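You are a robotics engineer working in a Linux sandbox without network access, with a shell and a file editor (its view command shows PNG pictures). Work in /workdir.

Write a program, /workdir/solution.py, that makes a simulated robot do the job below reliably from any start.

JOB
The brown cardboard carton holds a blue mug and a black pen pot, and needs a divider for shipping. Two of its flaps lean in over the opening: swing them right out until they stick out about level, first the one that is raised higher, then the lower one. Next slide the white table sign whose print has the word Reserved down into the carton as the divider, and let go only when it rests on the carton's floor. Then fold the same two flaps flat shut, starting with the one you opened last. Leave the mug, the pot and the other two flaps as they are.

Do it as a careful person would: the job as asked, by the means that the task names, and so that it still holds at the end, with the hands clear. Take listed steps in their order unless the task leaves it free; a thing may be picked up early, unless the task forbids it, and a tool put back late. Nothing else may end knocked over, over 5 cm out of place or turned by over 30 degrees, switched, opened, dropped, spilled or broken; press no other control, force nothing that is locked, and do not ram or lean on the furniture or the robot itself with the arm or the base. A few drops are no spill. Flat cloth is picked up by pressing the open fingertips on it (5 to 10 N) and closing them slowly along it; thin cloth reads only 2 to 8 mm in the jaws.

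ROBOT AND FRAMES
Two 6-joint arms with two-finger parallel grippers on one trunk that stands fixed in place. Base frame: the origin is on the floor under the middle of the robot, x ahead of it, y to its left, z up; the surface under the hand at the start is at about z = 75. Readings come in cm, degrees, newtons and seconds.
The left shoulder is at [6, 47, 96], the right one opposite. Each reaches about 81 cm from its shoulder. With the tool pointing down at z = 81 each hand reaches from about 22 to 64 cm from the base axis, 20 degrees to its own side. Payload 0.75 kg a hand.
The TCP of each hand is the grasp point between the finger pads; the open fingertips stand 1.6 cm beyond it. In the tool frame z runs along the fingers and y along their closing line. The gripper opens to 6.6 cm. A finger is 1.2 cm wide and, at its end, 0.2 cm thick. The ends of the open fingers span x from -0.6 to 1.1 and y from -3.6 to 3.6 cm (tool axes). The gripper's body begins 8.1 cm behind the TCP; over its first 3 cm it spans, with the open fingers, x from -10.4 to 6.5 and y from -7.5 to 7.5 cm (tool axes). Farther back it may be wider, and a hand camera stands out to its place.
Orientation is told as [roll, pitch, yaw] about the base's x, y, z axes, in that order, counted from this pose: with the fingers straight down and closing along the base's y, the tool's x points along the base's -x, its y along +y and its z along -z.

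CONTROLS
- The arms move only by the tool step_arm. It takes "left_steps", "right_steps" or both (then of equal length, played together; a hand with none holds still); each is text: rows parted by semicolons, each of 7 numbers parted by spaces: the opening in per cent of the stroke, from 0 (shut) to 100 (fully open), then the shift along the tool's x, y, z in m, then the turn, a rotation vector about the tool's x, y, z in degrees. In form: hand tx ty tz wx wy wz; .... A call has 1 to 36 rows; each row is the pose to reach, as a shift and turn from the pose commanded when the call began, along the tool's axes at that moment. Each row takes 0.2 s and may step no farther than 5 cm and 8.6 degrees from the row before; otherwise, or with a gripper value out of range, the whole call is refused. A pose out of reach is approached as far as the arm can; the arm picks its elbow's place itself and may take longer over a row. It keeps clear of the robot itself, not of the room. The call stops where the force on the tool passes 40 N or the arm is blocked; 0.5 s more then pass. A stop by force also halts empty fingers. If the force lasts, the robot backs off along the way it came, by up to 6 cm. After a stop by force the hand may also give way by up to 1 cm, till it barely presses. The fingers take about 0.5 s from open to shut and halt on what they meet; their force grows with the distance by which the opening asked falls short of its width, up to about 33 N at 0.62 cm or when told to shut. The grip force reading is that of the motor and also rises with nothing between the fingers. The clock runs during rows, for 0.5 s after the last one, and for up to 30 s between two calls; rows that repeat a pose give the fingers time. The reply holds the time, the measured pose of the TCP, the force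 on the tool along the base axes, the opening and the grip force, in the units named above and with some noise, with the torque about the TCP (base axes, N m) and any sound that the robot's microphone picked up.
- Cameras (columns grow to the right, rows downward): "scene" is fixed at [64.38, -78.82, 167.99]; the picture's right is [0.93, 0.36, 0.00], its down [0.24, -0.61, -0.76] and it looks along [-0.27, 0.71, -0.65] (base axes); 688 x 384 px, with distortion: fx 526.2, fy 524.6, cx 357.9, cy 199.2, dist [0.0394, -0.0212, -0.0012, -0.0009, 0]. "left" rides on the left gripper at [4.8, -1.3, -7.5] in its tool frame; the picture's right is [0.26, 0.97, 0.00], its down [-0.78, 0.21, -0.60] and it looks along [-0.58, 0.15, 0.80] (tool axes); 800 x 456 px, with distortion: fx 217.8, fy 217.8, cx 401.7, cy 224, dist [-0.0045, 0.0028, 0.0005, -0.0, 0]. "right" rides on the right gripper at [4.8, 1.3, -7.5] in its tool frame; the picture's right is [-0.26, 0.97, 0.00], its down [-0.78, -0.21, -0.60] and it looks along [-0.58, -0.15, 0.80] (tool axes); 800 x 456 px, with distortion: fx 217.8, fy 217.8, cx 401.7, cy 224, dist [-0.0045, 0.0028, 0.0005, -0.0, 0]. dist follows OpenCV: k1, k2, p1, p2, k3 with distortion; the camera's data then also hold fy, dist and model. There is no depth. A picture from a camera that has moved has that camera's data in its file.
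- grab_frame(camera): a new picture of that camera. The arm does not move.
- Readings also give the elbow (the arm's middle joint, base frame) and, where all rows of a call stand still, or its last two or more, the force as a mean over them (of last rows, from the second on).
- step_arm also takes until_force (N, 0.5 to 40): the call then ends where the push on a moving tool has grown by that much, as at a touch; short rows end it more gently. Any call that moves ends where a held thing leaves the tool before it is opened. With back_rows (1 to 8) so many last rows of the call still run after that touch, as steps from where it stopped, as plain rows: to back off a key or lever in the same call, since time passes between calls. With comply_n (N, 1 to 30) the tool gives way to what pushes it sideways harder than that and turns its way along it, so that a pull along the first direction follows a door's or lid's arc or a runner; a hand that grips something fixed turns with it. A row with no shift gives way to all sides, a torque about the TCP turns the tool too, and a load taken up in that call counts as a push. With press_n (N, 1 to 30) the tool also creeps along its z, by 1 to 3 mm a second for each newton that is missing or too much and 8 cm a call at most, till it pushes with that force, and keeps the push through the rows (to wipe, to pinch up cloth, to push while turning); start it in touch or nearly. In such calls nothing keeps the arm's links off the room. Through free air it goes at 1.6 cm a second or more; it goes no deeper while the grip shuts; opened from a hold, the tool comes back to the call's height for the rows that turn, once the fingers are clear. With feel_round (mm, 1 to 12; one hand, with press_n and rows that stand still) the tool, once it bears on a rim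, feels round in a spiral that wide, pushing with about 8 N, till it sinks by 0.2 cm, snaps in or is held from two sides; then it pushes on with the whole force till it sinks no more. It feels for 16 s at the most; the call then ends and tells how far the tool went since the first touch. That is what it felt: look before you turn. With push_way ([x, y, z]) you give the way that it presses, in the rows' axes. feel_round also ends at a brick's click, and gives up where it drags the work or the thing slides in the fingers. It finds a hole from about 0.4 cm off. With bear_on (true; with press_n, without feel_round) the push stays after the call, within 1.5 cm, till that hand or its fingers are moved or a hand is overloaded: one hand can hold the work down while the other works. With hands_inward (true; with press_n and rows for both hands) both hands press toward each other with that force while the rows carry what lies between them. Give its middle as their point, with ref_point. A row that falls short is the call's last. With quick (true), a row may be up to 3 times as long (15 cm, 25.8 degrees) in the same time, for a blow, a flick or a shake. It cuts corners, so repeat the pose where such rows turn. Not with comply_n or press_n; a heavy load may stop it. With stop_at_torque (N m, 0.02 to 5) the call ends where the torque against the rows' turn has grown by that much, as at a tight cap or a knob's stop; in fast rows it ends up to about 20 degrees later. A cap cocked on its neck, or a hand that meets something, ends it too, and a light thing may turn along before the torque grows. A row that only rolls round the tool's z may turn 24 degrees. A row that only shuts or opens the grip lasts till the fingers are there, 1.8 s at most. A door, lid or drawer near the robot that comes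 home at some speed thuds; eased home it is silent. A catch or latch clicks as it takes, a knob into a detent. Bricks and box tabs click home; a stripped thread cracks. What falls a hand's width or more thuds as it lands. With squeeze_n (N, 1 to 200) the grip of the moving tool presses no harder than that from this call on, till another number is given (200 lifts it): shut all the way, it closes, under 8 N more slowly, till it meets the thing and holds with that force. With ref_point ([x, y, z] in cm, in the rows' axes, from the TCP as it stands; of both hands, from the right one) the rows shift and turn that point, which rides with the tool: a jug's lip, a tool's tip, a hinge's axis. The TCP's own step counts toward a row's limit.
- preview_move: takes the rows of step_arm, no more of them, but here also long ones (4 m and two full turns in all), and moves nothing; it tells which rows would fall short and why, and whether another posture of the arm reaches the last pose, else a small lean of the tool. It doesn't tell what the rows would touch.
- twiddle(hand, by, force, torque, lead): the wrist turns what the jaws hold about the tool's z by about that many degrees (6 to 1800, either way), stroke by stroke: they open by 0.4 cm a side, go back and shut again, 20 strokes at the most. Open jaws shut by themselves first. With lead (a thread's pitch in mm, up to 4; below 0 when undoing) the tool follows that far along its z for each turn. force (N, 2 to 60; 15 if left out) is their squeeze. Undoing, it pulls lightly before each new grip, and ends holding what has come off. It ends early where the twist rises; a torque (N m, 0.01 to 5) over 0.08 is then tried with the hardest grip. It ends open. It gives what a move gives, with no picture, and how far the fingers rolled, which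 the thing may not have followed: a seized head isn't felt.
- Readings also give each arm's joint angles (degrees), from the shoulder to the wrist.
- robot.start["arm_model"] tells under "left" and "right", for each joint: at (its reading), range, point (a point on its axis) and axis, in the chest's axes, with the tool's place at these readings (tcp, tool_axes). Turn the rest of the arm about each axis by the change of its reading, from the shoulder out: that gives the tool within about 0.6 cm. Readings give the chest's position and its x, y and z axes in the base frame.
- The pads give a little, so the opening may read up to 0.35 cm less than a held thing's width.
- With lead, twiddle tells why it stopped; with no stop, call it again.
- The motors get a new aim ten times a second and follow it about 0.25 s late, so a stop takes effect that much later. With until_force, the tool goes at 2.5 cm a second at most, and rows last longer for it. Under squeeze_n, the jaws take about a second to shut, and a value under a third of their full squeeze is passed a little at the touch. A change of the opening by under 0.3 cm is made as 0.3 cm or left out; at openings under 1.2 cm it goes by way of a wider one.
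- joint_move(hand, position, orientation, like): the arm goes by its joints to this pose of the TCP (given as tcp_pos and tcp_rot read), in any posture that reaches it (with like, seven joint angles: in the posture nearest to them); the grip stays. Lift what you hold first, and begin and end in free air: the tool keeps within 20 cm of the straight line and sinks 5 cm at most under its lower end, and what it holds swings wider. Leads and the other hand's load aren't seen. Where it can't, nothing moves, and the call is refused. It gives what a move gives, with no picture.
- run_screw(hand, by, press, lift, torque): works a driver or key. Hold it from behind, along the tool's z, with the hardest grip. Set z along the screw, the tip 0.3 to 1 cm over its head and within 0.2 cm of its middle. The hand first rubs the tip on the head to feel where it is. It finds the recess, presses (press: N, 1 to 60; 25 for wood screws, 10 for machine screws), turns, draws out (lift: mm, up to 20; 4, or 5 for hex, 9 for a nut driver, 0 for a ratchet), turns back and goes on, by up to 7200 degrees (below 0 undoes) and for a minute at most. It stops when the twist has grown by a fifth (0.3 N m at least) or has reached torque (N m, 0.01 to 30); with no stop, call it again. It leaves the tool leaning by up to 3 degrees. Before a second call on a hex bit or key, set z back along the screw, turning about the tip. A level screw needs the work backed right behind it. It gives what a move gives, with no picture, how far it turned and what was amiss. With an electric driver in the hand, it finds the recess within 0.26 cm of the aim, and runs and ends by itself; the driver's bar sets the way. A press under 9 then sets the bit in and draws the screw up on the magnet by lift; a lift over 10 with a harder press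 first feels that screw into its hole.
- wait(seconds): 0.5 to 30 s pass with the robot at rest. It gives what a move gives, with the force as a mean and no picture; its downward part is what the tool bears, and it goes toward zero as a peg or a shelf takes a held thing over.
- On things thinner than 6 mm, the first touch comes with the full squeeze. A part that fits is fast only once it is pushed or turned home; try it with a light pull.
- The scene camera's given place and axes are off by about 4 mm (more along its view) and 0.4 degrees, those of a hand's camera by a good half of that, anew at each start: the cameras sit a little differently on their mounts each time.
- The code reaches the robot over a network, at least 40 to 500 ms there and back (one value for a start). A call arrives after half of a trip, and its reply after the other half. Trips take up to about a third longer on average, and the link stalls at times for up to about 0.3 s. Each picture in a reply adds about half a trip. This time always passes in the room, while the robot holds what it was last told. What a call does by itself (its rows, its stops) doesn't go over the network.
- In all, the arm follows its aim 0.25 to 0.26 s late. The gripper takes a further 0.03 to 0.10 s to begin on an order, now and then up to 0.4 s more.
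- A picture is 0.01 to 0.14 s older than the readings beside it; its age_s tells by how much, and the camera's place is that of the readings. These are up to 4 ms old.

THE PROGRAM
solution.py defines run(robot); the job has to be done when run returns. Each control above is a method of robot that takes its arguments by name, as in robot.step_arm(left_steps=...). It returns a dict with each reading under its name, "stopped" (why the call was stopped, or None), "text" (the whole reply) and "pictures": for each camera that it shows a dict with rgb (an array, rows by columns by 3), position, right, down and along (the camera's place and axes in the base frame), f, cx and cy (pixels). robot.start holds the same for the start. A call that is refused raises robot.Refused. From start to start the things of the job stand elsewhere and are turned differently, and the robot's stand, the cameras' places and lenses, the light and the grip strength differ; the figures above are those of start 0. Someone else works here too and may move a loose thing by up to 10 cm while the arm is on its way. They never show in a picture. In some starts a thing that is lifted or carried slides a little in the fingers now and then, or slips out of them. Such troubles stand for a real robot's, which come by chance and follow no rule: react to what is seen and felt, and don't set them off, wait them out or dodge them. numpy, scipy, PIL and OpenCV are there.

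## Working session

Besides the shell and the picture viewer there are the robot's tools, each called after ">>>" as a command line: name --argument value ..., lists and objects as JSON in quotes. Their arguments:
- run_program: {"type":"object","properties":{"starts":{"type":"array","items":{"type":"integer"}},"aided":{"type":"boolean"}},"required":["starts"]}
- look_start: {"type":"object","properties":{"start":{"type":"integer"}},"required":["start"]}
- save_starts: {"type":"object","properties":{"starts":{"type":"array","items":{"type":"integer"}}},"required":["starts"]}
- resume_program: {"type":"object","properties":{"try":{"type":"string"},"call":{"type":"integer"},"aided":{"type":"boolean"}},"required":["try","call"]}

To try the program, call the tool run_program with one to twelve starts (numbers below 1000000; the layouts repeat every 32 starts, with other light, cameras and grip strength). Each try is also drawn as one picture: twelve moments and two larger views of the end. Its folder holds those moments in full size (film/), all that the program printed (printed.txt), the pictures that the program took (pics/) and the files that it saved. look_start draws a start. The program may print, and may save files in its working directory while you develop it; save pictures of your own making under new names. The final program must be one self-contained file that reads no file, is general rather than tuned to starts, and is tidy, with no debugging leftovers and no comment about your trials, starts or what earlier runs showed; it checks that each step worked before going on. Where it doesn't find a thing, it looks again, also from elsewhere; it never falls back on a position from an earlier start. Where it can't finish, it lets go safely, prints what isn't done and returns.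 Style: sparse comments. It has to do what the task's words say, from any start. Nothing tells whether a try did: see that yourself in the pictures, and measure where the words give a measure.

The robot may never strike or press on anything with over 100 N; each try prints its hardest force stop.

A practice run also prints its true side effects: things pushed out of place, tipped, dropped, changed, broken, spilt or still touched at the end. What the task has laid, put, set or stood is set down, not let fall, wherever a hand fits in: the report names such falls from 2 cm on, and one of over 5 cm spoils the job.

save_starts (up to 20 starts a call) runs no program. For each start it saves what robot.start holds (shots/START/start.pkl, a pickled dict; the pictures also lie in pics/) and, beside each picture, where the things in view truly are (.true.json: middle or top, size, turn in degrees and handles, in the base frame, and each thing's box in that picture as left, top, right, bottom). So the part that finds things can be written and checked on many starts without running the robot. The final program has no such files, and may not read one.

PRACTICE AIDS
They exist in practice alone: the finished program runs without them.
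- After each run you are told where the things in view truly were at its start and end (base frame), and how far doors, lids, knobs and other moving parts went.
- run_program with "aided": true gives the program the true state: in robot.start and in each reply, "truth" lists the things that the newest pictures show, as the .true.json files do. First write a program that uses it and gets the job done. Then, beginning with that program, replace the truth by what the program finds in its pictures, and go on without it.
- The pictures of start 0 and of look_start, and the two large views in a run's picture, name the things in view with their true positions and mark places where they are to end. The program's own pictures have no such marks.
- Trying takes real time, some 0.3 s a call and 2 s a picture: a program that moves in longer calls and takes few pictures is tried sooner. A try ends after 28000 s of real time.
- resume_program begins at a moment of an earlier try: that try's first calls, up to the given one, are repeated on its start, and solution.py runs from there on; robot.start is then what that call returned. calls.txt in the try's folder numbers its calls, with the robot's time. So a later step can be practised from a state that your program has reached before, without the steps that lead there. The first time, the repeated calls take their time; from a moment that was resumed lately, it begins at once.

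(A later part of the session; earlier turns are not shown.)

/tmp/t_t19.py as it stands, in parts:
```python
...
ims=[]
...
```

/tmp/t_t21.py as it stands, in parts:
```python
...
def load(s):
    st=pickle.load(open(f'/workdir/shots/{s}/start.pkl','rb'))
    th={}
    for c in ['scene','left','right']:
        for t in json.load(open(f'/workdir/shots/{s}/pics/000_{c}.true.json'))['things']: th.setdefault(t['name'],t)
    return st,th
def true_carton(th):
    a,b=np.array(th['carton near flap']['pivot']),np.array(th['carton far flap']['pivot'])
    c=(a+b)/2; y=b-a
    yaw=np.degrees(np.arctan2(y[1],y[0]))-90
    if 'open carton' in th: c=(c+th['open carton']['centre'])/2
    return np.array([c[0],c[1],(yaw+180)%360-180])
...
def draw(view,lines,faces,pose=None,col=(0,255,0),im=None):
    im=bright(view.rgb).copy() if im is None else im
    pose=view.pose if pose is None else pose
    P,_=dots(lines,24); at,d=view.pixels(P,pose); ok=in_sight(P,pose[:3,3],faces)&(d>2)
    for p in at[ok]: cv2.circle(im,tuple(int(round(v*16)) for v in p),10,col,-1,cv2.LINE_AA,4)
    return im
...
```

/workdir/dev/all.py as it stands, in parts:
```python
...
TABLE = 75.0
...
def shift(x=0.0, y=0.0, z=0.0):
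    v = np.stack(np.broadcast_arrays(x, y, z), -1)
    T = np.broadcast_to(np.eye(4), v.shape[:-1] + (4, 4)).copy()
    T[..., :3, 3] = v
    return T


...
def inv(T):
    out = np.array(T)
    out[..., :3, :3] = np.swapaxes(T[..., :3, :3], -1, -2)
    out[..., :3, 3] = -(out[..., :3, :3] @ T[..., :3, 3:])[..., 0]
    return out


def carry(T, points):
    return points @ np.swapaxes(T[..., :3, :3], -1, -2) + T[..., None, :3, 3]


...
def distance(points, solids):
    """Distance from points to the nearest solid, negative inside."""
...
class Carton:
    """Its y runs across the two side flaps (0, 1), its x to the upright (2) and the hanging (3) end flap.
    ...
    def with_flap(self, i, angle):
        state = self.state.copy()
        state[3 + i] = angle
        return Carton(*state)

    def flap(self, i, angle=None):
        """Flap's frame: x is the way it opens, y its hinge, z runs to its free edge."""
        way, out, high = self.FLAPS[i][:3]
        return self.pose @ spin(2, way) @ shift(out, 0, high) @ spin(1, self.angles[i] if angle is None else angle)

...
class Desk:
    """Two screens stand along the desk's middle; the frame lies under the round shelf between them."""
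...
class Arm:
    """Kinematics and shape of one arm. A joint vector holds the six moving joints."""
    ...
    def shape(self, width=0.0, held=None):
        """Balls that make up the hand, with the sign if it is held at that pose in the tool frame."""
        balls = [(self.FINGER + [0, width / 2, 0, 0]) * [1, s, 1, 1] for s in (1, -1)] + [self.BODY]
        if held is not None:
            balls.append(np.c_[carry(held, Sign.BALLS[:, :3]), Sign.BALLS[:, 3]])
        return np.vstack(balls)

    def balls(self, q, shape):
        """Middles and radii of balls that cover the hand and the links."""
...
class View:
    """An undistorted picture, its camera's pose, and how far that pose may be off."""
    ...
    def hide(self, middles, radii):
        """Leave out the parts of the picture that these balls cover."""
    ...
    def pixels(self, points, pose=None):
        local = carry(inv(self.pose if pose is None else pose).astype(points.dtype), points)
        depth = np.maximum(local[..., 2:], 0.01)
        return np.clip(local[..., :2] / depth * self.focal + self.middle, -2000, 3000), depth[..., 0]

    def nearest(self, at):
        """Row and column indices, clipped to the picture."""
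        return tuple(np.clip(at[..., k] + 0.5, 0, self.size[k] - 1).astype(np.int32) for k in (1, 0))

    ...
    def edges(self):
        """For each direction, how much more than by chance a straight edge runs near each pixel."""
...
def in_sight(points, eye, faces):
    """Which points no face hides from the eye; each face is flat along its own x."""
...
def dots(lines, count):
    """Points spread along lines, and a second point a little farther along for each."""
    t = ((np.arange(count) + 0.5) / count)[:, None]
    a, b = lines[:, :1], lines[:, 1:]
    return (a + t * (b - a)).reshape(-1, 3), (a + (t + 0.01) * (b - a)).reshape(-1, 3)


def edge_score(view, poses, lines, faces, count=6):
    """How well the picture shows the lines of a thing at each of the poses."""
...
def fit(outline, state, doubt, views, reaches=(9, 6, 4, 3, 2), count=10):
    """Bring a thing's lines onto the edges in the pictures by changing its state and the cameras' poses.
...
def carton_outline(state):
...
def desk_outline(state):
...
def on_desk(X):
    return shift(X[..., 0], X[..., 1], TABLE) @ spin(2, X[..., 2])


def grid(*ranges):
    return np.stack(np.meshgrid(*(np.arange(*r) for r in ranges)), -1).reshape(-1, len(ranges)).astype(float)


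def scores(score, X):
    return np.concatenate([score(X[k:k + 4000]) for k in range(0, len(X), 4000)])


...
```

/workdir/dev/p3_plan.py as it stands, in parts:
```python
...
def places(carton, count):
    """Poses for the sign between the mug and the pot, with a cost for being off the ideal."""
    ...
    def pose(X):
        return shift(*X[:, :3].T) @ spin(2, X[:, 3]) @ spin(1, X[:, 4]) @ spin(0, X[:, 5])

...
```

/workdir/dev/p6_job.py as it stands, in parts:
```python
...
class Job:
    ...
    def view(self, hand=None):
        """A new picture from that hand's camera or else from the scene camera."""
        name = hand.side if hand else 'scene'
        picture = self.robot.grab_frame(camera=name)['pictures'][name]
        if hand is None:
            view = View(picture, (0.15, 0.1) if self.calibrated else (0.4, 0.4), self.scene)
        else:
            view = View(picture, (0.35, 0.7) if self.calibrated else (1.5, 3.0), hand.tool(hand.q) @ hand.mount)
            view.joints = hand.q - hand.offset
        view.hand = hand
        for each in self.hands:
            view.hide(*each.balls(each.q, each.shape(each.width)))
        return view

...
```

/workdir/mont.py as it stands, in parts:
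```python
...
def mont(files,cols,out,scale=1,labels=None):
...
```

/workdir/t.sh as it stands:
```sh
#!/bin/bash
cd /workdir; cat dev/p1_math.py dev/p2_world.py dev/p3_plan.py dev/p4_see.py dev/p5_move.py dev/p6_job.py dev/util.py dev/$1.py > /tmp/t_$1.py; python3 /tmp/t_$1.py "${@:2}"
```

View /workdir/runs/010_start3/film.png

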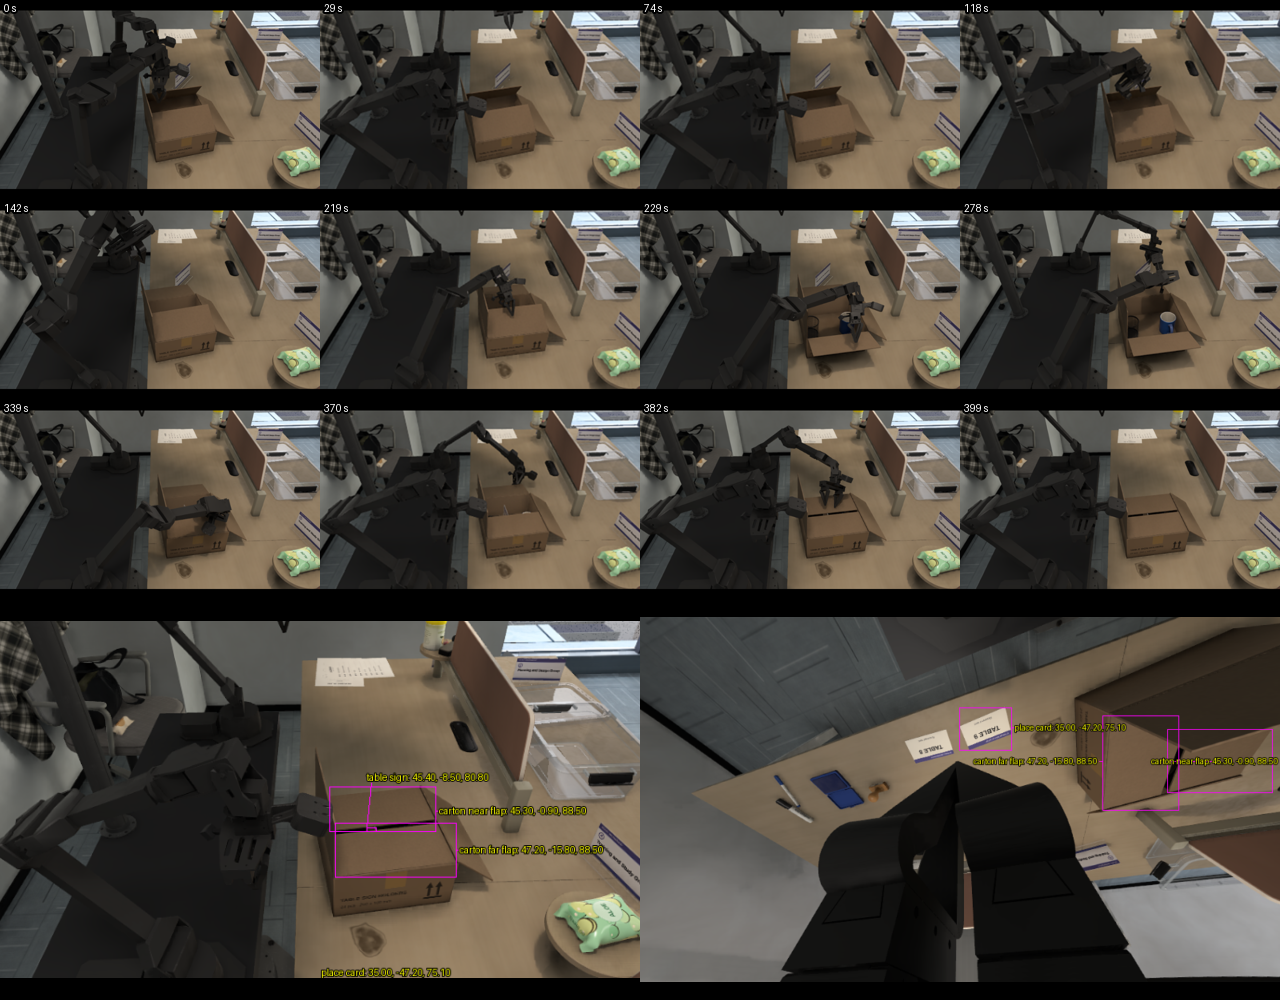

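```bash
cd /workdir && ls runs/009_start1/pics | grep png | tr '\n' ' '; cat mont.py; ls dev
```

```text
000_left.png 000_right.png 000_scene.png 008_scene.png 009_scene.png 013_left.png 017_left.png 021_left.png 027_right.png 031_right.png 035_right.png 041_left.png 042_scene.png 047_scene.png 048_right.png 056_right.png 057_scene.png 061_scene.png 062_right.png 070_right.png 071_scene.png 075_scene.png 076_right.png 083_right.png 084_scene.png 088_left.png 089_scene.png 105_right.png 106_scene.png 118_left.png 119_scene.png 122_left.png 123_scene.png 126_left.png 127_scene.png 129_scene.png 144_right.png 145_scene.png 148_scene.png 149_right.png 155_right.png 156_scene.png 160_scene.png 161_right.png 169_right.png 170_scene.png 174_scene.png 175_right.png 181_right.png 182_scene.png import cv2,numpy as np,sys
def mont(files,cols,out,scale=1,labels=None):
    ims=[cv2.imread(f) if isinstance(f,str) else f for f in files]
    h=max(i.shape[0] for i in ims); w=max(i.shape[1] for i in ims)
    rows=(len(ims)+cols-1)//cols
    M=np.zeros((rows*h,cols*w,3),np.uint8)
    for k,i in enumerate(ims):
        i=i.copy()
        if labels: cv2.putText(i,str(labels[k]),(5,22),0,0.8,(0,255,255),2)
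        M[k//cols*h:k//cols*h+i.shape[0],k%cols*w:k%cols*w+i.shape[1]]=i
    if scale!=1: M=cv2.resize(M,None,fx=scale,fy=scale,interpolation=cv2.INTER_AREA if scale<1 else cv2.INTER_CUBIC)
    cv2.imwrite(out,M)
if __name__=='__main__':
    for k in range(4):
        r=range(k*8,k*8+8)
        mont([f'shots/{s}/pics/000_scene.png' for s in r],3,f'pics/m{k}.png',1,list(r))
all.py
base.py
dbg.py
e1.py
e2.py
e3.py
e4.py
handerr.pkl
kin.py
p1_math.py
p2_world.py
p3_plan.py
p4_see.py
p5_move.py
p6_job.py
strips.pkl
t10.py
t11.py
t12.py
t13.py
t14.py
t15.py
t16.py
t17.py
t18.py
t19.py
t2.py
t20.py
t21.py
t3.py
t4.py
t5.py
t6.py
t7.py
t8.py
t9.py
t_kin.py
util.py
```

```bash
cd /workdir && python3 - <<'P'
import cv2,numpy as np
from mont import mont
def b(f): return (255*(cv2.imread(f)/255.)**0.7).astype(np.uint8)
d='runs/009_start1/pics/'
a=b(d+'084_scene.png')[130:384,330:688]; a=cv2.resize(a,None,fx=1.8,fy=1.8,interpolation=cv2.INTER_CUBIC)
mont([a,b(d+'083_right.png'),b(d+'070_right.png'),b(d+'076_right.png')],2,'pics/x.png')
P
```

```text
(no output)
```

View /workdir/pics/x.png

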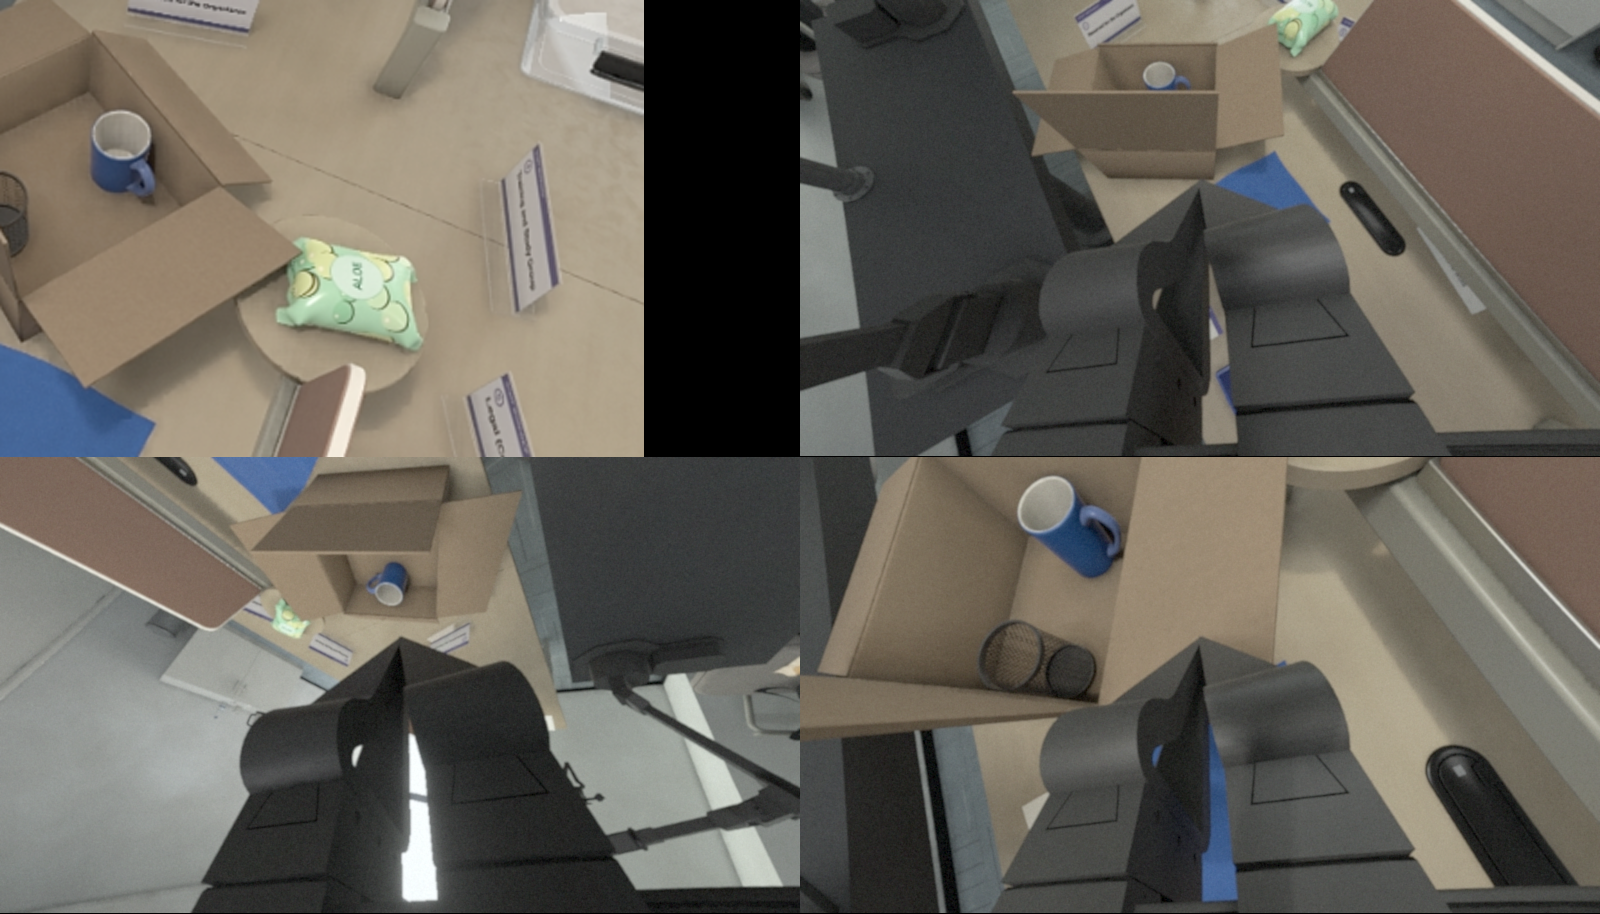

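```bash
cd /workdir && cat > dev/t22.py <<'P'
np.set_printoptions(linewidth=200, precision=1, suppress=True)
out={}
for s in range(32):
    st,th=load(s); view=View(st['pictures']['scene'],(0.4,0.4))
    C=Carton(*true_carton(th),-35,-60,3,128)
    lines,_,faces=desk_outline([0,0,0]); places=grid((60,110,1.0),(-70,10,1.0),(0,1))
    totals=scores(lambda X: edge_score(view,on_desk(X)@shift(z=-TABLE),lines,faces),places)
    d=fit(desk_outline,places[totals.argmax()],np.array([2,2,0.5]),[view],(5,4,3))[0]
    D=Desk(*d); out[s]=d
    res=[]
    for i in (0,1):
        P=grid((0,1),(-13.9,14,13.9/7),(1.7,13.8,1.5)); r=[]
        for a in (60,70,80,90,100):
            p=carry(inv(D.pose)@C.flap(i,a),P)
            rad=np.hypot(p[:,0],p[:,1])
            r.append((rad.min(), distance(carry(D.pose,p),D.faces()).min(), p[rad.argmin()]))
        if r[3][0]<11 or r[3][1]<3: res.append((i,'rad %.1f'%r[3][0],r[3][2],'screen %.1f'%r[3][1]))
    print(s,C.state[:3],d,res)
pickle.dump(out,open('dev/desks.pkl','wb'))
P
./t.sh t22
```

```text
0 [  42.2    5.6 -172. ] [ 70.9 -37.6  -0.1] []
1 [  49.8  -17.5 -120.7] [ 84.7 -21.5  -0. ] [(1, 'rad 4.0', array([-3.6,  1.6, 13.5]), 'screen 10.0')]
2 [ 55.1   3.5 -39. ] [ 81.1 -25.5   0.1] []
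3 [  39.8   -9.5 -168.3] [ 84.9 -42.2  -0.1] []
4 [  39.    -4.7 -147. ] [ 74.  -40.7   0.1] []
5 [  38.2  -18.6 -153.1] [ 81.2 -37.2  -0.3] []
6 [56.6 -4.4 -3.2] [ 79.3 -41.7   0.2] []
7 [ 55.2  -1.4 -51. ] [ 91.1 -25.8   0. ] []
8 [  49.8  -25.  -135. ] [ 70.6 -45.8  -0.2] [(1, 'rad 1.3', array([-0.9,  0.9, 13.5]), 'screen 10.1')]
9 [ 41.1  -7.7 137.3] [ 79.9 -37.4  -0. ] []
10 [ 54.3 -12.8 150.6] [ 74.2 -44.9  -0. ] [(0, 'rad 39.3', array([ 0.1, 39.3, 13.5]), 'screen -0.9')]
11 [ 53.6 -18.7  97.6] [ 80.9 -45.6  -0.2] []
12 [ 54.3 -19.9 -57. ] [ 79.5 -37.8   0.2] []
13 [ 49.6 -17.9  71.7] [ 74.8 -32.4   0.1] [(0, 'rad 0.4', array([-0.4,  0. , 13.5]), 'screen 6.3')]
14 [ 46.2  -3.7 109.2] [ 79.6 -27.    0.2] []
15 [ 55.7 -12.5  24.4] [ 85. -51.   0.] []
16 [ 44.1 -18.7 158.6] [ 81.3 -39.7  -0.2] []
17 [ 51.4 -33.2  82.6] [ 79.5 -45.7  -0. ] [(0, 'rad 1.6', array([-1.2,  1. , 13.5]), 'screen 8.7')]
18 [ 50.4 -17.5 -67. ] [ 78.4 -57.3   0. ] [(1, 'rad 34.2', array([-7.7, 33.3, 13.5]), 'screen 1.1')]
19 [58.8 -8.7 35. ] [ 79.4 -36.9   0. ] [(0, 'rad 6.8', array([-4.4,  5.2, 13.5]), 'screen 17.3')]
20 [ 52.2 -15.7  70.8] [ 73.8 -41.4  -0. ] [(0, 'rad 3.4', array([ 0.4,  3.4, 13.5]), 'screen 16.9')]
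21 [  37.2   -0.9 -118.4] [ 79.8 -41.9  -0.1] []
22 [  47.7  -15.6 -102.1] [ 80.5 -46.8  -0.2] []
23 [52.9 -0.4  0.2] [ 89.7 -17.5  -0. ] []
24 [ 48.8 -38.5  89.6] [ 84.7 -26.6  -0.1] [(0, 'rad 7.7', array([-7.7, -0.2, 13.5]), 'screen 6.8')]
25 [ 44.6  -0.4 -83.2] [ 67.1 -58.3  -0. ] [(1, 'rad 46.3', array([-4.9, 46. , 13.5]), 'screen -1.0')]
26 [ 47.2 -15.   66.5] [ 81.5 -25.9   0.1] [(0, 'rad 7.7', array([-6.9,  3.4, 13.5]), 'screen 12.2')]
27 [ 58.  -16.1  35. ] [ 85.  -43.1   0. ] [(0, 'rad 9.5', array([-6. ,  7.4, 13.5]), 'screen 20.0')]
28 [  50.7    2.2 -166.6] [ 79.4 -39.9  -0.2] []
29 [  47.2  -10.1 -168.3] [ 78.5 -44.5   0.2] []
30 [ 44.9 -28.4 -98. ] [ 80.9 -45.9  -0. ] [(1, 'rad 10.0', array([-9.8,  1.8, 13.5]), 'screen 16.2')]
31 [ 56.3 -18.9 -34.9] [ 83.7 -44.    0.1] []
```

```bash
cd /workdir && cat > dev/t23.py <<'P'
desks=pickle.load(open('dev/desks.pkl','rb')); ims=[]
S=[8,13,17,20,10,25,19,24,18]
for s in S:
    st,th=load(s); view=View(st['pictures']['scene'],(0.4,0.4))
    C=Carton(*true_carton(th),90,90,3,128)
    l,_,f=carton_outline(C.state); im=draw(view,l[8:16],[])
    l,_,f=desk_outline(desks[s]); im=draw(view,l,[],col=(0,0,255),im=im)
    ims.append(im)
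mont(ims,3,'pics/x.png',1,S)
P
./t.sh t23
```

```text
(no output)
```

View /workdir/pics/x.png

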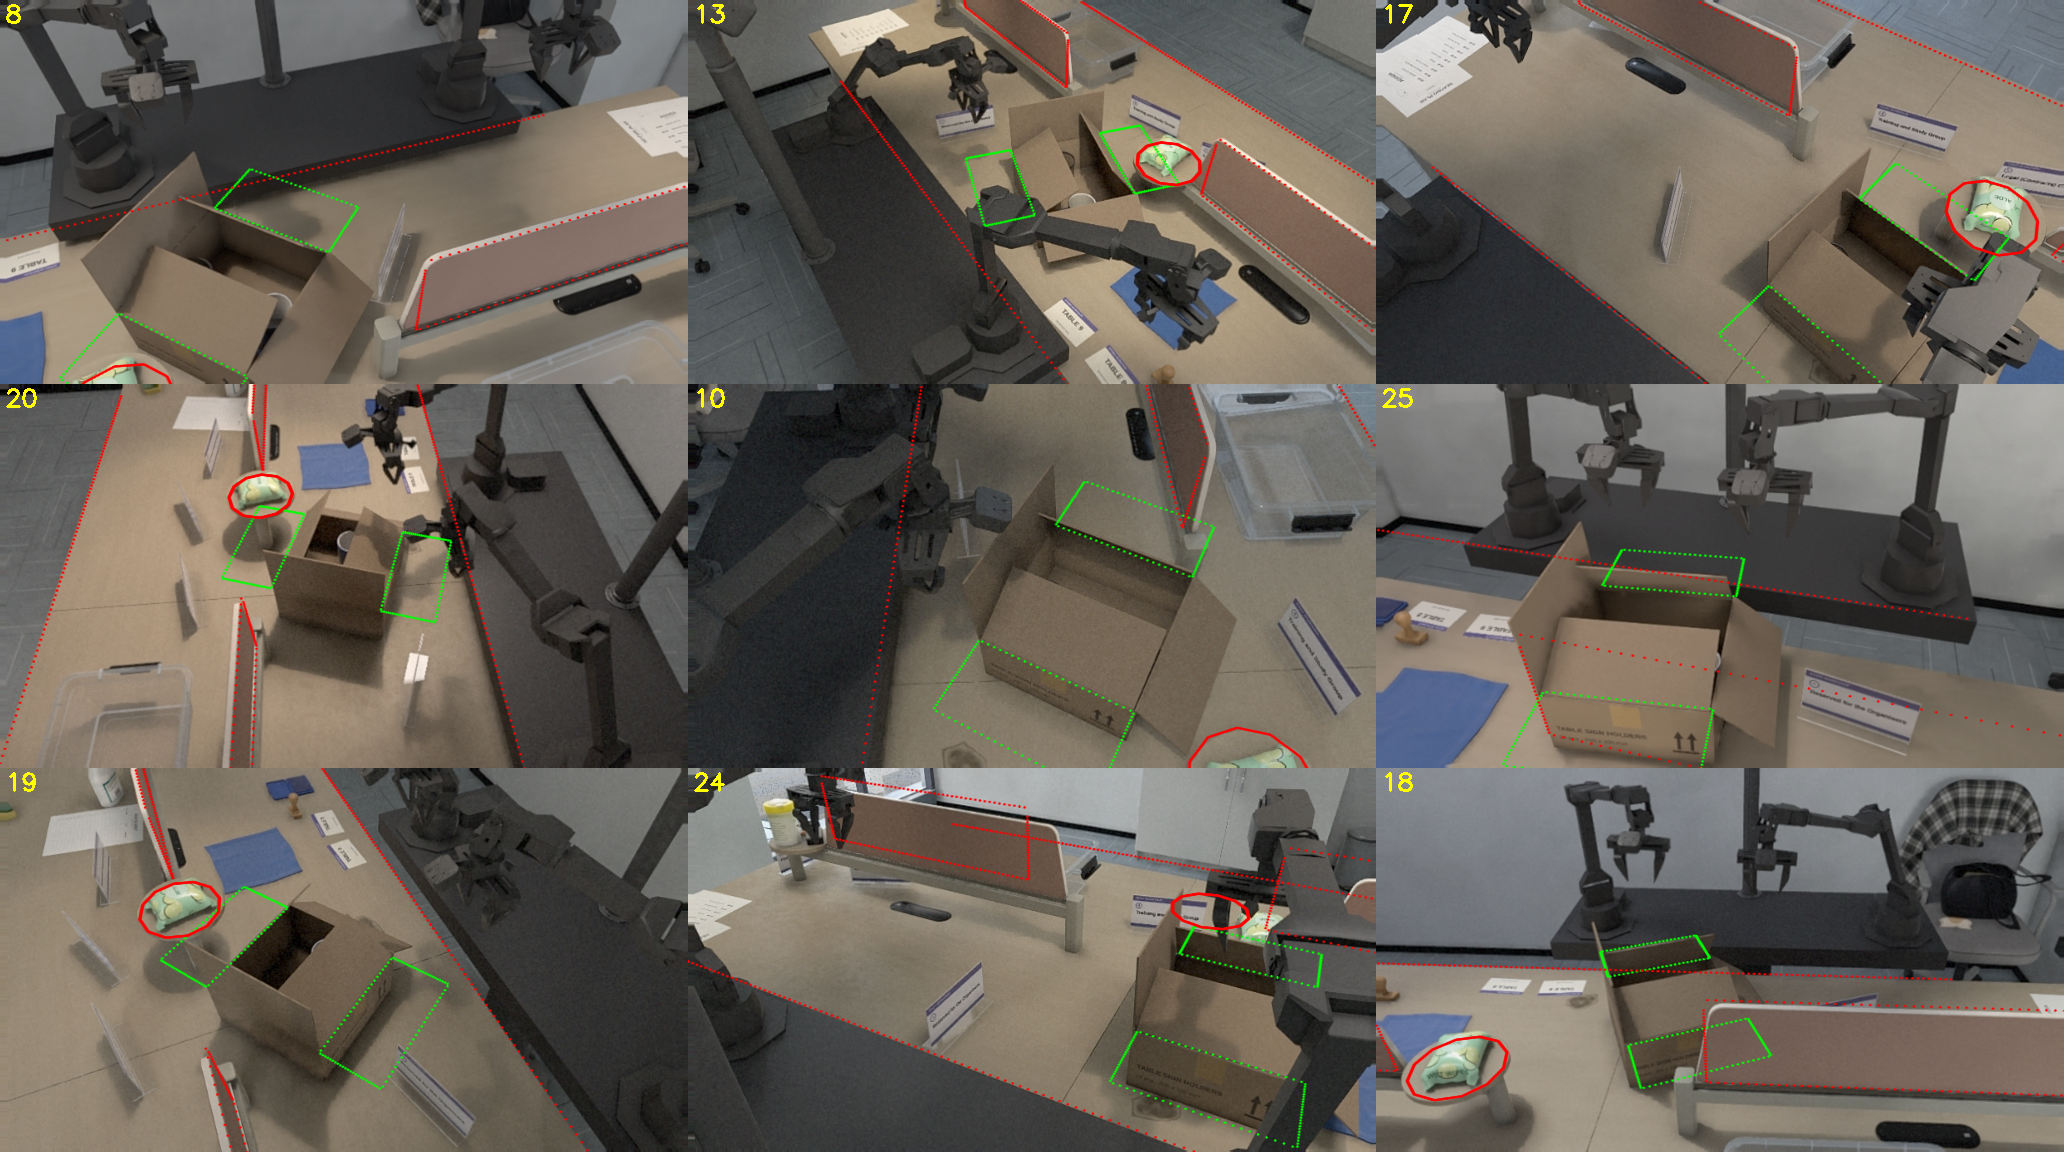

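```bash
cd /workdir && ls runs/010_start0/pics | head -12; cat runs/010_start0/pics/$(ls runs/010_start0/pics | grep json | sed -n 8p) | head -c 700; echo; head -12 runs/010_start0/calls.txt; cat >> dev/util.py <<'P'
import glob,os
def load_run(d):
    """views (with .rec) and events of a run"""
    V,E=pickle.load(open(f'/workdir/runs/{d}/log.pkl','rb'))
    calls=[l.split() for l in open(f'/workdir/runs/{d}/calls.txt') if l[0].isdigit()]
    grabs=[int(c[0]) for c in calls if c[-1]=='grab_frame']
    pics=[p for p in sorted(glob.glob(f'/workdir/runs/{d}/pics/*.png')) if not os.path.basename(p).startswith('000')]
    assert len(pics)==len(grabs),(len(pics),len(grabs))
    for v in V:
        v['file']=pics[grabs.index(v['n'])]; assert v['cam'] in v['file'][-12:]
    return V,E
ST0=pickle.load(open('/workdir/shots/0/start.pkl','rb'))
def make_view(v,start=None):
    j=json.load(open(v['file'][:-4]+'.json')); j['rgb']=cv2.imread(v['file'])[...,::-1].copy()
    view=View(j,(1,1),v['pose'].copy()); view.doubt=v['doubt']; view.hand=None if v['cam']=='scene' else v['cam']
    for side,q,w in zip(('left','right'),v['q'],v['width']):
        a=Arm(start or ST0,side); view.hide(*a.balls(q,a.shape(w)))
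    return view
P
cat > dev/t24.py <<'P'
V,E=load_run('010_start3')
for v in V[:14]: print(v['n'],v['cam'],v['file'])
for s in (0,3,6,9): 
    st,_=load(s); print(Arm(st,'left').shoulder,Arm(st,'right').shoulder)
P
./t.sh t24
```

```text
000_left.json
000_left.png
000_right.json
000_right.png
000_scene.json
000_scene.png
007_scene.json
007_scene.png
008_scene.json
008_scene.png
012_left.json
012_left.png
{"position": [48.84, 48.58, 117.94], "right": [0.9954, 0.0778, -0.0567], "down": [0.068, -0.1521, 0.986], "along": [0.0681, -0.9853, -0.1567], "f": 217.8, "cx": 401.7, "cy": 224.0, "fy": 217.8, "dist": [-0.0045, 0.0028, 0.0005, -0.0, 0], "model": "radial", "age_s": 0.031}
1 1.0 s joint_move
2 5.4 s step_arm
3 6.5 s joint_move
4 12.7 s step_arm
5 13.0 s grab_frame
6 17.9 s grab_frame
7 23.7 s step_arm
8 25.6 s step_arm
9 25.9 s grab_frame
10 29.4 s step_arm
11 30.9 s step_arm
12 31.3 s grab_frame
5 scene /workdir/runs/010_start3/pics/007_scene.png
6 scene /workdir/runs/010_start3/pics/008_scene.png
9 left /workdir/runs/010_start3/pics/012_left.png
12 left /workdir/runs/010_start3/pics/016_left.png
15 left /workdir/runs/010_start3/pics/020_left.png
19 right /workdir/runs/010_start3/pics/026_right.png
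22 right /workdir/runs/010_start3/pics/030_right.png
25 right /workdir/runs/010_start3/pics/034_right.png
29 left /workdir/runs/010_start3/pics/040_left.png
30 scene /workdir/runs/010_start3/pics/041_scene.png
33 left /workdir/runs/010_start3/pics/045_left.png
34 scene /workdir/runs/010_start3/pics/046_scene.png
39 scene /workdir/runs/010_start3/pics/053_scene.png
40 right /workdir/runs/010_start3/pics/054_right.png
[ 6.01 47.   96.  ] [  6.01 -47.    96.  ]
[ 6.01 46.98 96.  ] [  6.01 -47.02  96.  ]
[ 6.01 47.   96.02] [  6.01 -47.    96.02]
[ 5.99 47.   95.99] [  5.99 -47.    95.99]
```

```bash
cd /workdir && cat > dev/t25.py <<'P'
ims=[];lab=[]
for d,ns in (('010_start3',(49,50)),('010_start6',(59,60)),('010_start0',(9,12,15,19))):
    V,E=load_run(d)
    for v in V:
        if v['n'] in ns:
            view=make_view(v); t=v['truth']
            C=Carton(*v['carton'][:3],t['carton near flap']['now'],t['carton far flap']['now'],3,128)
            if 'start3' in d: C=C.with_flap(0,101)
            l,_,f=carton_outline(C.state); ims.append(draw(view,l,f)); lab.append(d[4:]+' %d'%v['n'])
mont(ims,2,'pics/x.png',0.95,lab)
P
./t.sh t25
```

```text
(no output)
```

View /workdir/pics/x.png

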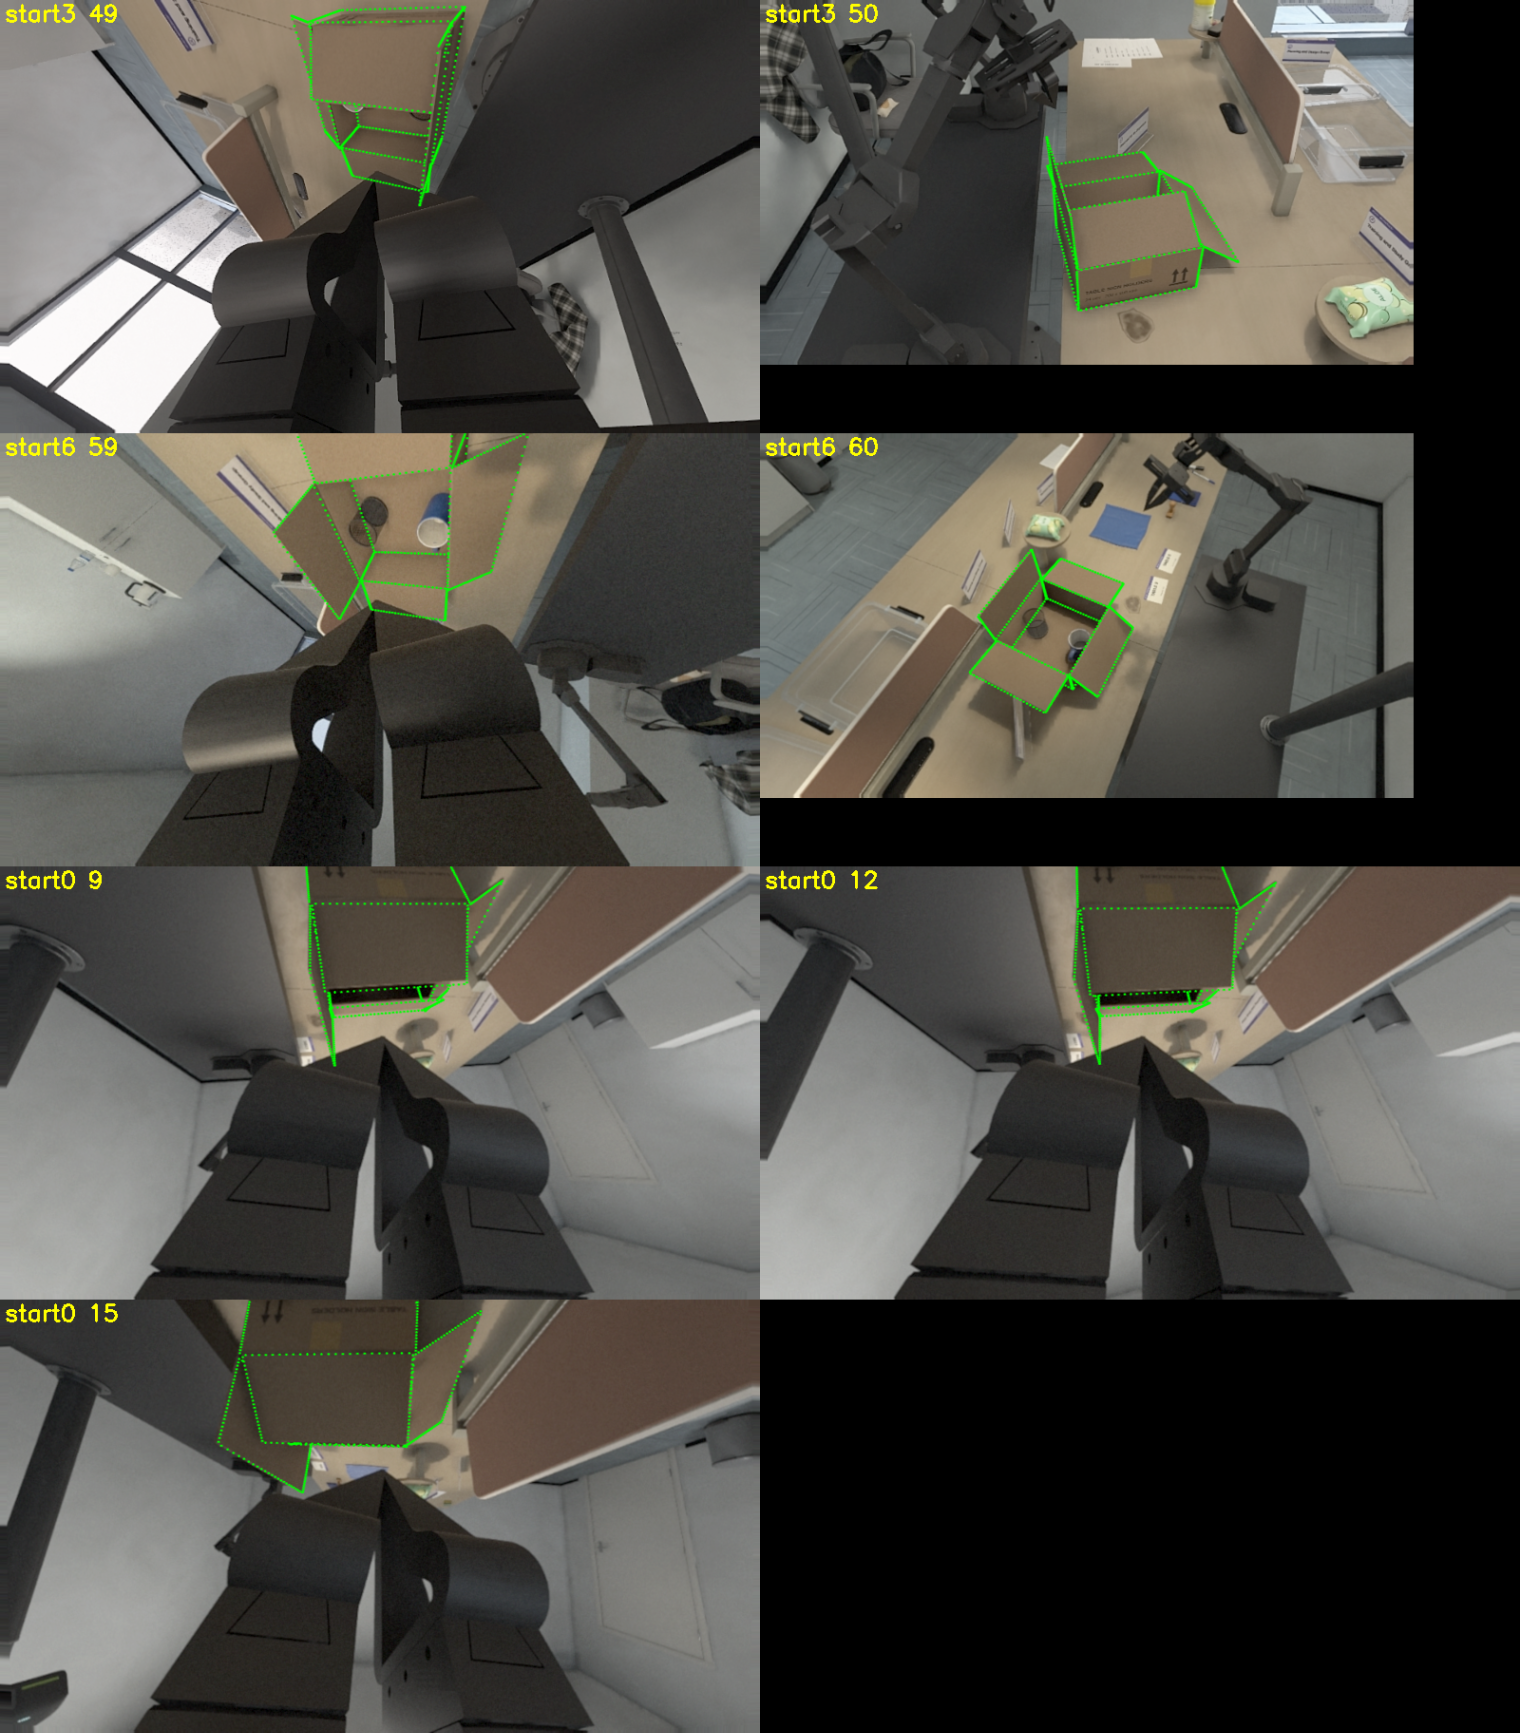

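```bash
cd /workdir && cat > dev/t26.py <<'P'
np.set_printoptions(linewidth=200, precision=1, suppress=True)
import time
def score2(view,state,count=10,dedup=True):
    lines,_,faces=carton_outline(state)
    points,ahead=dots(lines,count)
    at=view.pixels(points)[0]; run=view.pixels(ahead)[0]-at
    seen=in_sight(points,view.pose[:3,3],faces)
    at,run=at[seen],run[seen]
    size=np.hypot(*run.T)+1e-9; run=run/size[:,None]; length=size*100/count
    way=np.round(np.arctan2(run[:,1],run[:,0])*View.WAYS/np.pi).astype(int)%View.WAYS
    between=at[:,None]-at
    along=(between*run).sum(-1); across=between[...,0]*run[:,1]-between[...,1]*run[:,0]
    same=np.clip(1-np.abs(along)/length,0,1)*np.exp(-(across/5)**2)*np.abs(run@run.T)**12
    w=np.minimum(length,16)/(same.sum(1) if dedup else 1)
    return (view.edges()[(way,)+view.nearest(at)]*w).sum()
angles=np.arange(-90,112,2.0)
rows=[]
for d in ['009_start1']+['010_start%d'%s for s in (0,2,3,4,5,6)]:
    V,E=load_run(d)
    sets=[]
    for k,e in enumerate(E):
        if e['name']=='track_carton' and E[k-1]['name']=='stroke':
            sets.append(([v for v in V if E[k-1]['n']<v['n']<=e['n']][-2:],e))
        if e['name']=='find_sign':
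            vs=[v for v in V if v['n']<=e['n']]; sets.append((vs[-2:],e))
    for vs,e in sets:
        views=[make_view(v) for v in vs]; t=vs[-1]['truth']
        true=[t['carton near flap']['now'],t['carton far flap']['now']]
        C=Carton(*e['carton'][:3],*true,3,128)
        for i in (0,1):
            r=[]
            for dd in (False,True):
                S=np.array([[score2(v,C.with_flap(i,a).state,dedup=dd) for a in angles] for v in views]); s=S.sum(0)
                near=np.abs(angles-true[i])<12
                r+=[angles[s.argmax()]-true[i], s[near].max()-s[~near].max()]
            rows.append(r)
            if min(r[1],r[3])<25 or abs(r[2])>5: print(d,e['n'],i,true[i],np.array(r))
rows=np.array(rows); print(len(rows),(rows[:,1]<0).sum(),(rows[:,3]<0).sum(),np.median(rows,0))
P
time ./t.sh t26
```

```text
009_start1 31 0 -35.1 [  1.1  21.4 125.1 -13. ]
009_start1 31 1 -60.2 [-7.8  8.  -5.8 12.1]
009_start1 42 0 103.8 [ 0.2  0.3  0.2 20.1]
009_start1 53 0 104.0 [-6.  23.1 -6.  24.1]
009_start1 153 1 -90.0 [  4.  115.8  60.   -3.4]
010_start0 38 0 -35.1 [ 1.1  1.8  1.1 60.5]
010_start0 38 1 -60.2 [0.2 8.6 2.2 1.7]
010_start0 83 0 100.8 [-0.8 19.2 -0.8 46.2]
010_start0 83 1 78.3 [-4.3 13.5 -0.3 21.5]
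010_start0 150 0 97.9 [-1.9 13.1 -1.9 29.4]
010_start0 165 1 -90.0 [  2.   38.3 156.  -17.4]
010_start2 31 0 -35.1 [  1.1  11.2 -54.9   nan]
010_start2 31 1 -60.2 [ 32.2  -2.2 -29.8   nan]
010_start2 145 1 -90.0 [ 0.  94.4  4.   6. ]
010_start3 34 1 -60.2 [30.2 -1.4  2.2 13.3]
010_start3 50 0 100.9 [-0.9  4.9 -0.9 61.6]
010_start3 128 0 102.4 [-2.4 16.7 -2.4 70.1]
010_start3 144 1 -90.0 [  2.  103.6 150.  -18.4]
010_start4 41 0 -35.1 [ -0.9  15.4  -0.9 105.9]
010_start4 140 1 -90.0 [  2.  113.    0.    1.7]
010_start5 34 0 -35.1 [-0.9 75.6 87.1  nan]
010_start5 34 1 -60.2 [-1.8  6.3  6.2  9.7]
010_start5 48 1 -60.4 [-1.6  3.3  2.4 27.7]
010_start5 161 0 -90.0 [  0.  106.6   8.   26.2]
010_start5 161 1 -90.0 [ 0.  79.8  0.  21.8]
010_start6 31 0 -35.1 [ -0.9  55.2 -54.9   nan]
010_start6 31 1 -60.2 [  0.2 103.8 -29.8   nan]
010_start6 60 0 99.8 [ 0.2 19.   0.2 72.8]
010_start6 60 1 82.3 [7.7 8.9 7.7 8.7]
010_start6 151 0 -90.0 [ 4.  15.7 10.   2. ]
010_start6 151 1 -90.0 [ 2.  31.3 10.   3. ]
80 2 4 [ 0.  94.3  0.   nan]/tmp/t_t26.py:1393: RuntimeWarning: divide by zero encountered in divide
  w=np.minimum(length,16)/(same.sum(1) if dedup else 1)
/tmp/t_t26.py:1394: RuntimeWarning: invalid value encountered in multiply
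  return (view.edges()[(way,)+view.nearest(at)]*w).sum()

real	2m29.044s
user	2m28.669s
sys	0m0.635s
```

```bash
cd /workdir && cat > dev/t27.py <<'P'
ims=[];lab=[]
def box_lines(lo,hi):
    c=np.array([[x,y,z] for x in (lo[0],hi[0]) for y in (lo[1],hi[1]) for z in (lo[2],hi[2])],float)
    return np.array([[c[a],c[b]] for a in range(8) for b in range(a) if bin(a^b).count('1')==1])
desks=pickle.load(open('dev/desks.pkl','rb'))
for s in (1,17,20,19,18,13):
    st,th=load(s); view=View(st['pictures']['scene'],(0.4,0.4)); D=Desk(*desks[s])
    l,_,f=desk_outline(desks[s]); im=draw(view,l,[],col=(0,0,255))
    im=draw(view,carry(D.pose,box_lines((-7.5,-5.5,14.5),(7.5,5.5,18.6))),[],im=im,col=(255,0,0))
    c=view.pixels(carry(D.pose,np.array([[0,0,12.]])))[0][0].astype(int)
    im=cv2.copyMakeBorder(im,100,100,100,100,0)[c[1]:c[1]+200,c[0]:c[0]+200]
    ims.append(cv2.resize(im,None,fx=2.5,fy=2.5,interpolation=cv2.INTER_CUBIC)); lab.append(s)
mont(ims,3,'pics/x.png',1,lab)
P
./t.sh t27; cat dev/t9.py | head -40; grep -l plan_swing dev/t*.py
```

```text
import time
np.set_printoptions(linewidth=200,precision=1,suppress=True)
ims=[]
for s in range(32):
    st,th=load(s); tc=true_carton(th)
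    v=View(st['pictures']['scene'],(0.4,0.4))
    t0=time.time()
    A=[-35,-60,3,128]
    lines,_,faces=carton_outline([0,0,0,*A]); base=inv(Carton(0,0,0,*A).pose)
    gx,gy=[g.ravel() for g in np.meshgrid(np.arange(26,76,2.),np.arange(-52,24,2.))]
    yaws=np.arange(0,360,5.)
    sc=np.array([edge_score(v,shift(gx,gy)@spin(2,y),lines,faces) for y in yaws])
    k,j=np.unravel_index(sc.argmax(),sc.shape); g=np.array([gx[j],gy[j],yaws[k]])
    far=(np.abs((yaws-yaws[k]+180)%360-180)[:,None]>15)|(np.hypot(gx-g[0],gy-g[1])>6)
    t1=time.time()
    x,sd,cams,sh=fit(carton_outline,np.r_[g,A],np.array([3,3,6,6,6,3,3.]),[v])
    e=x[:3]-tc; e[2]=(e[2]+180)%360-180; eg=g-tc; eg[2]=(eg[2]+180)%360-180
    print(s,'coarse',eg,'score %.0f 2nd %.0f'%(sc.max(),sc[far].max()),'fit',e,x[3:],sd,sh[0],'%.1fs %.1fs'%(t1-t0,time.time()-t1),flush=True)
    l,_,f=carton_outline(x); ims.append(draw(v,l,f,cams[0]))
mont(ims[:12],3,'pics/o.png',1,range(12))
```

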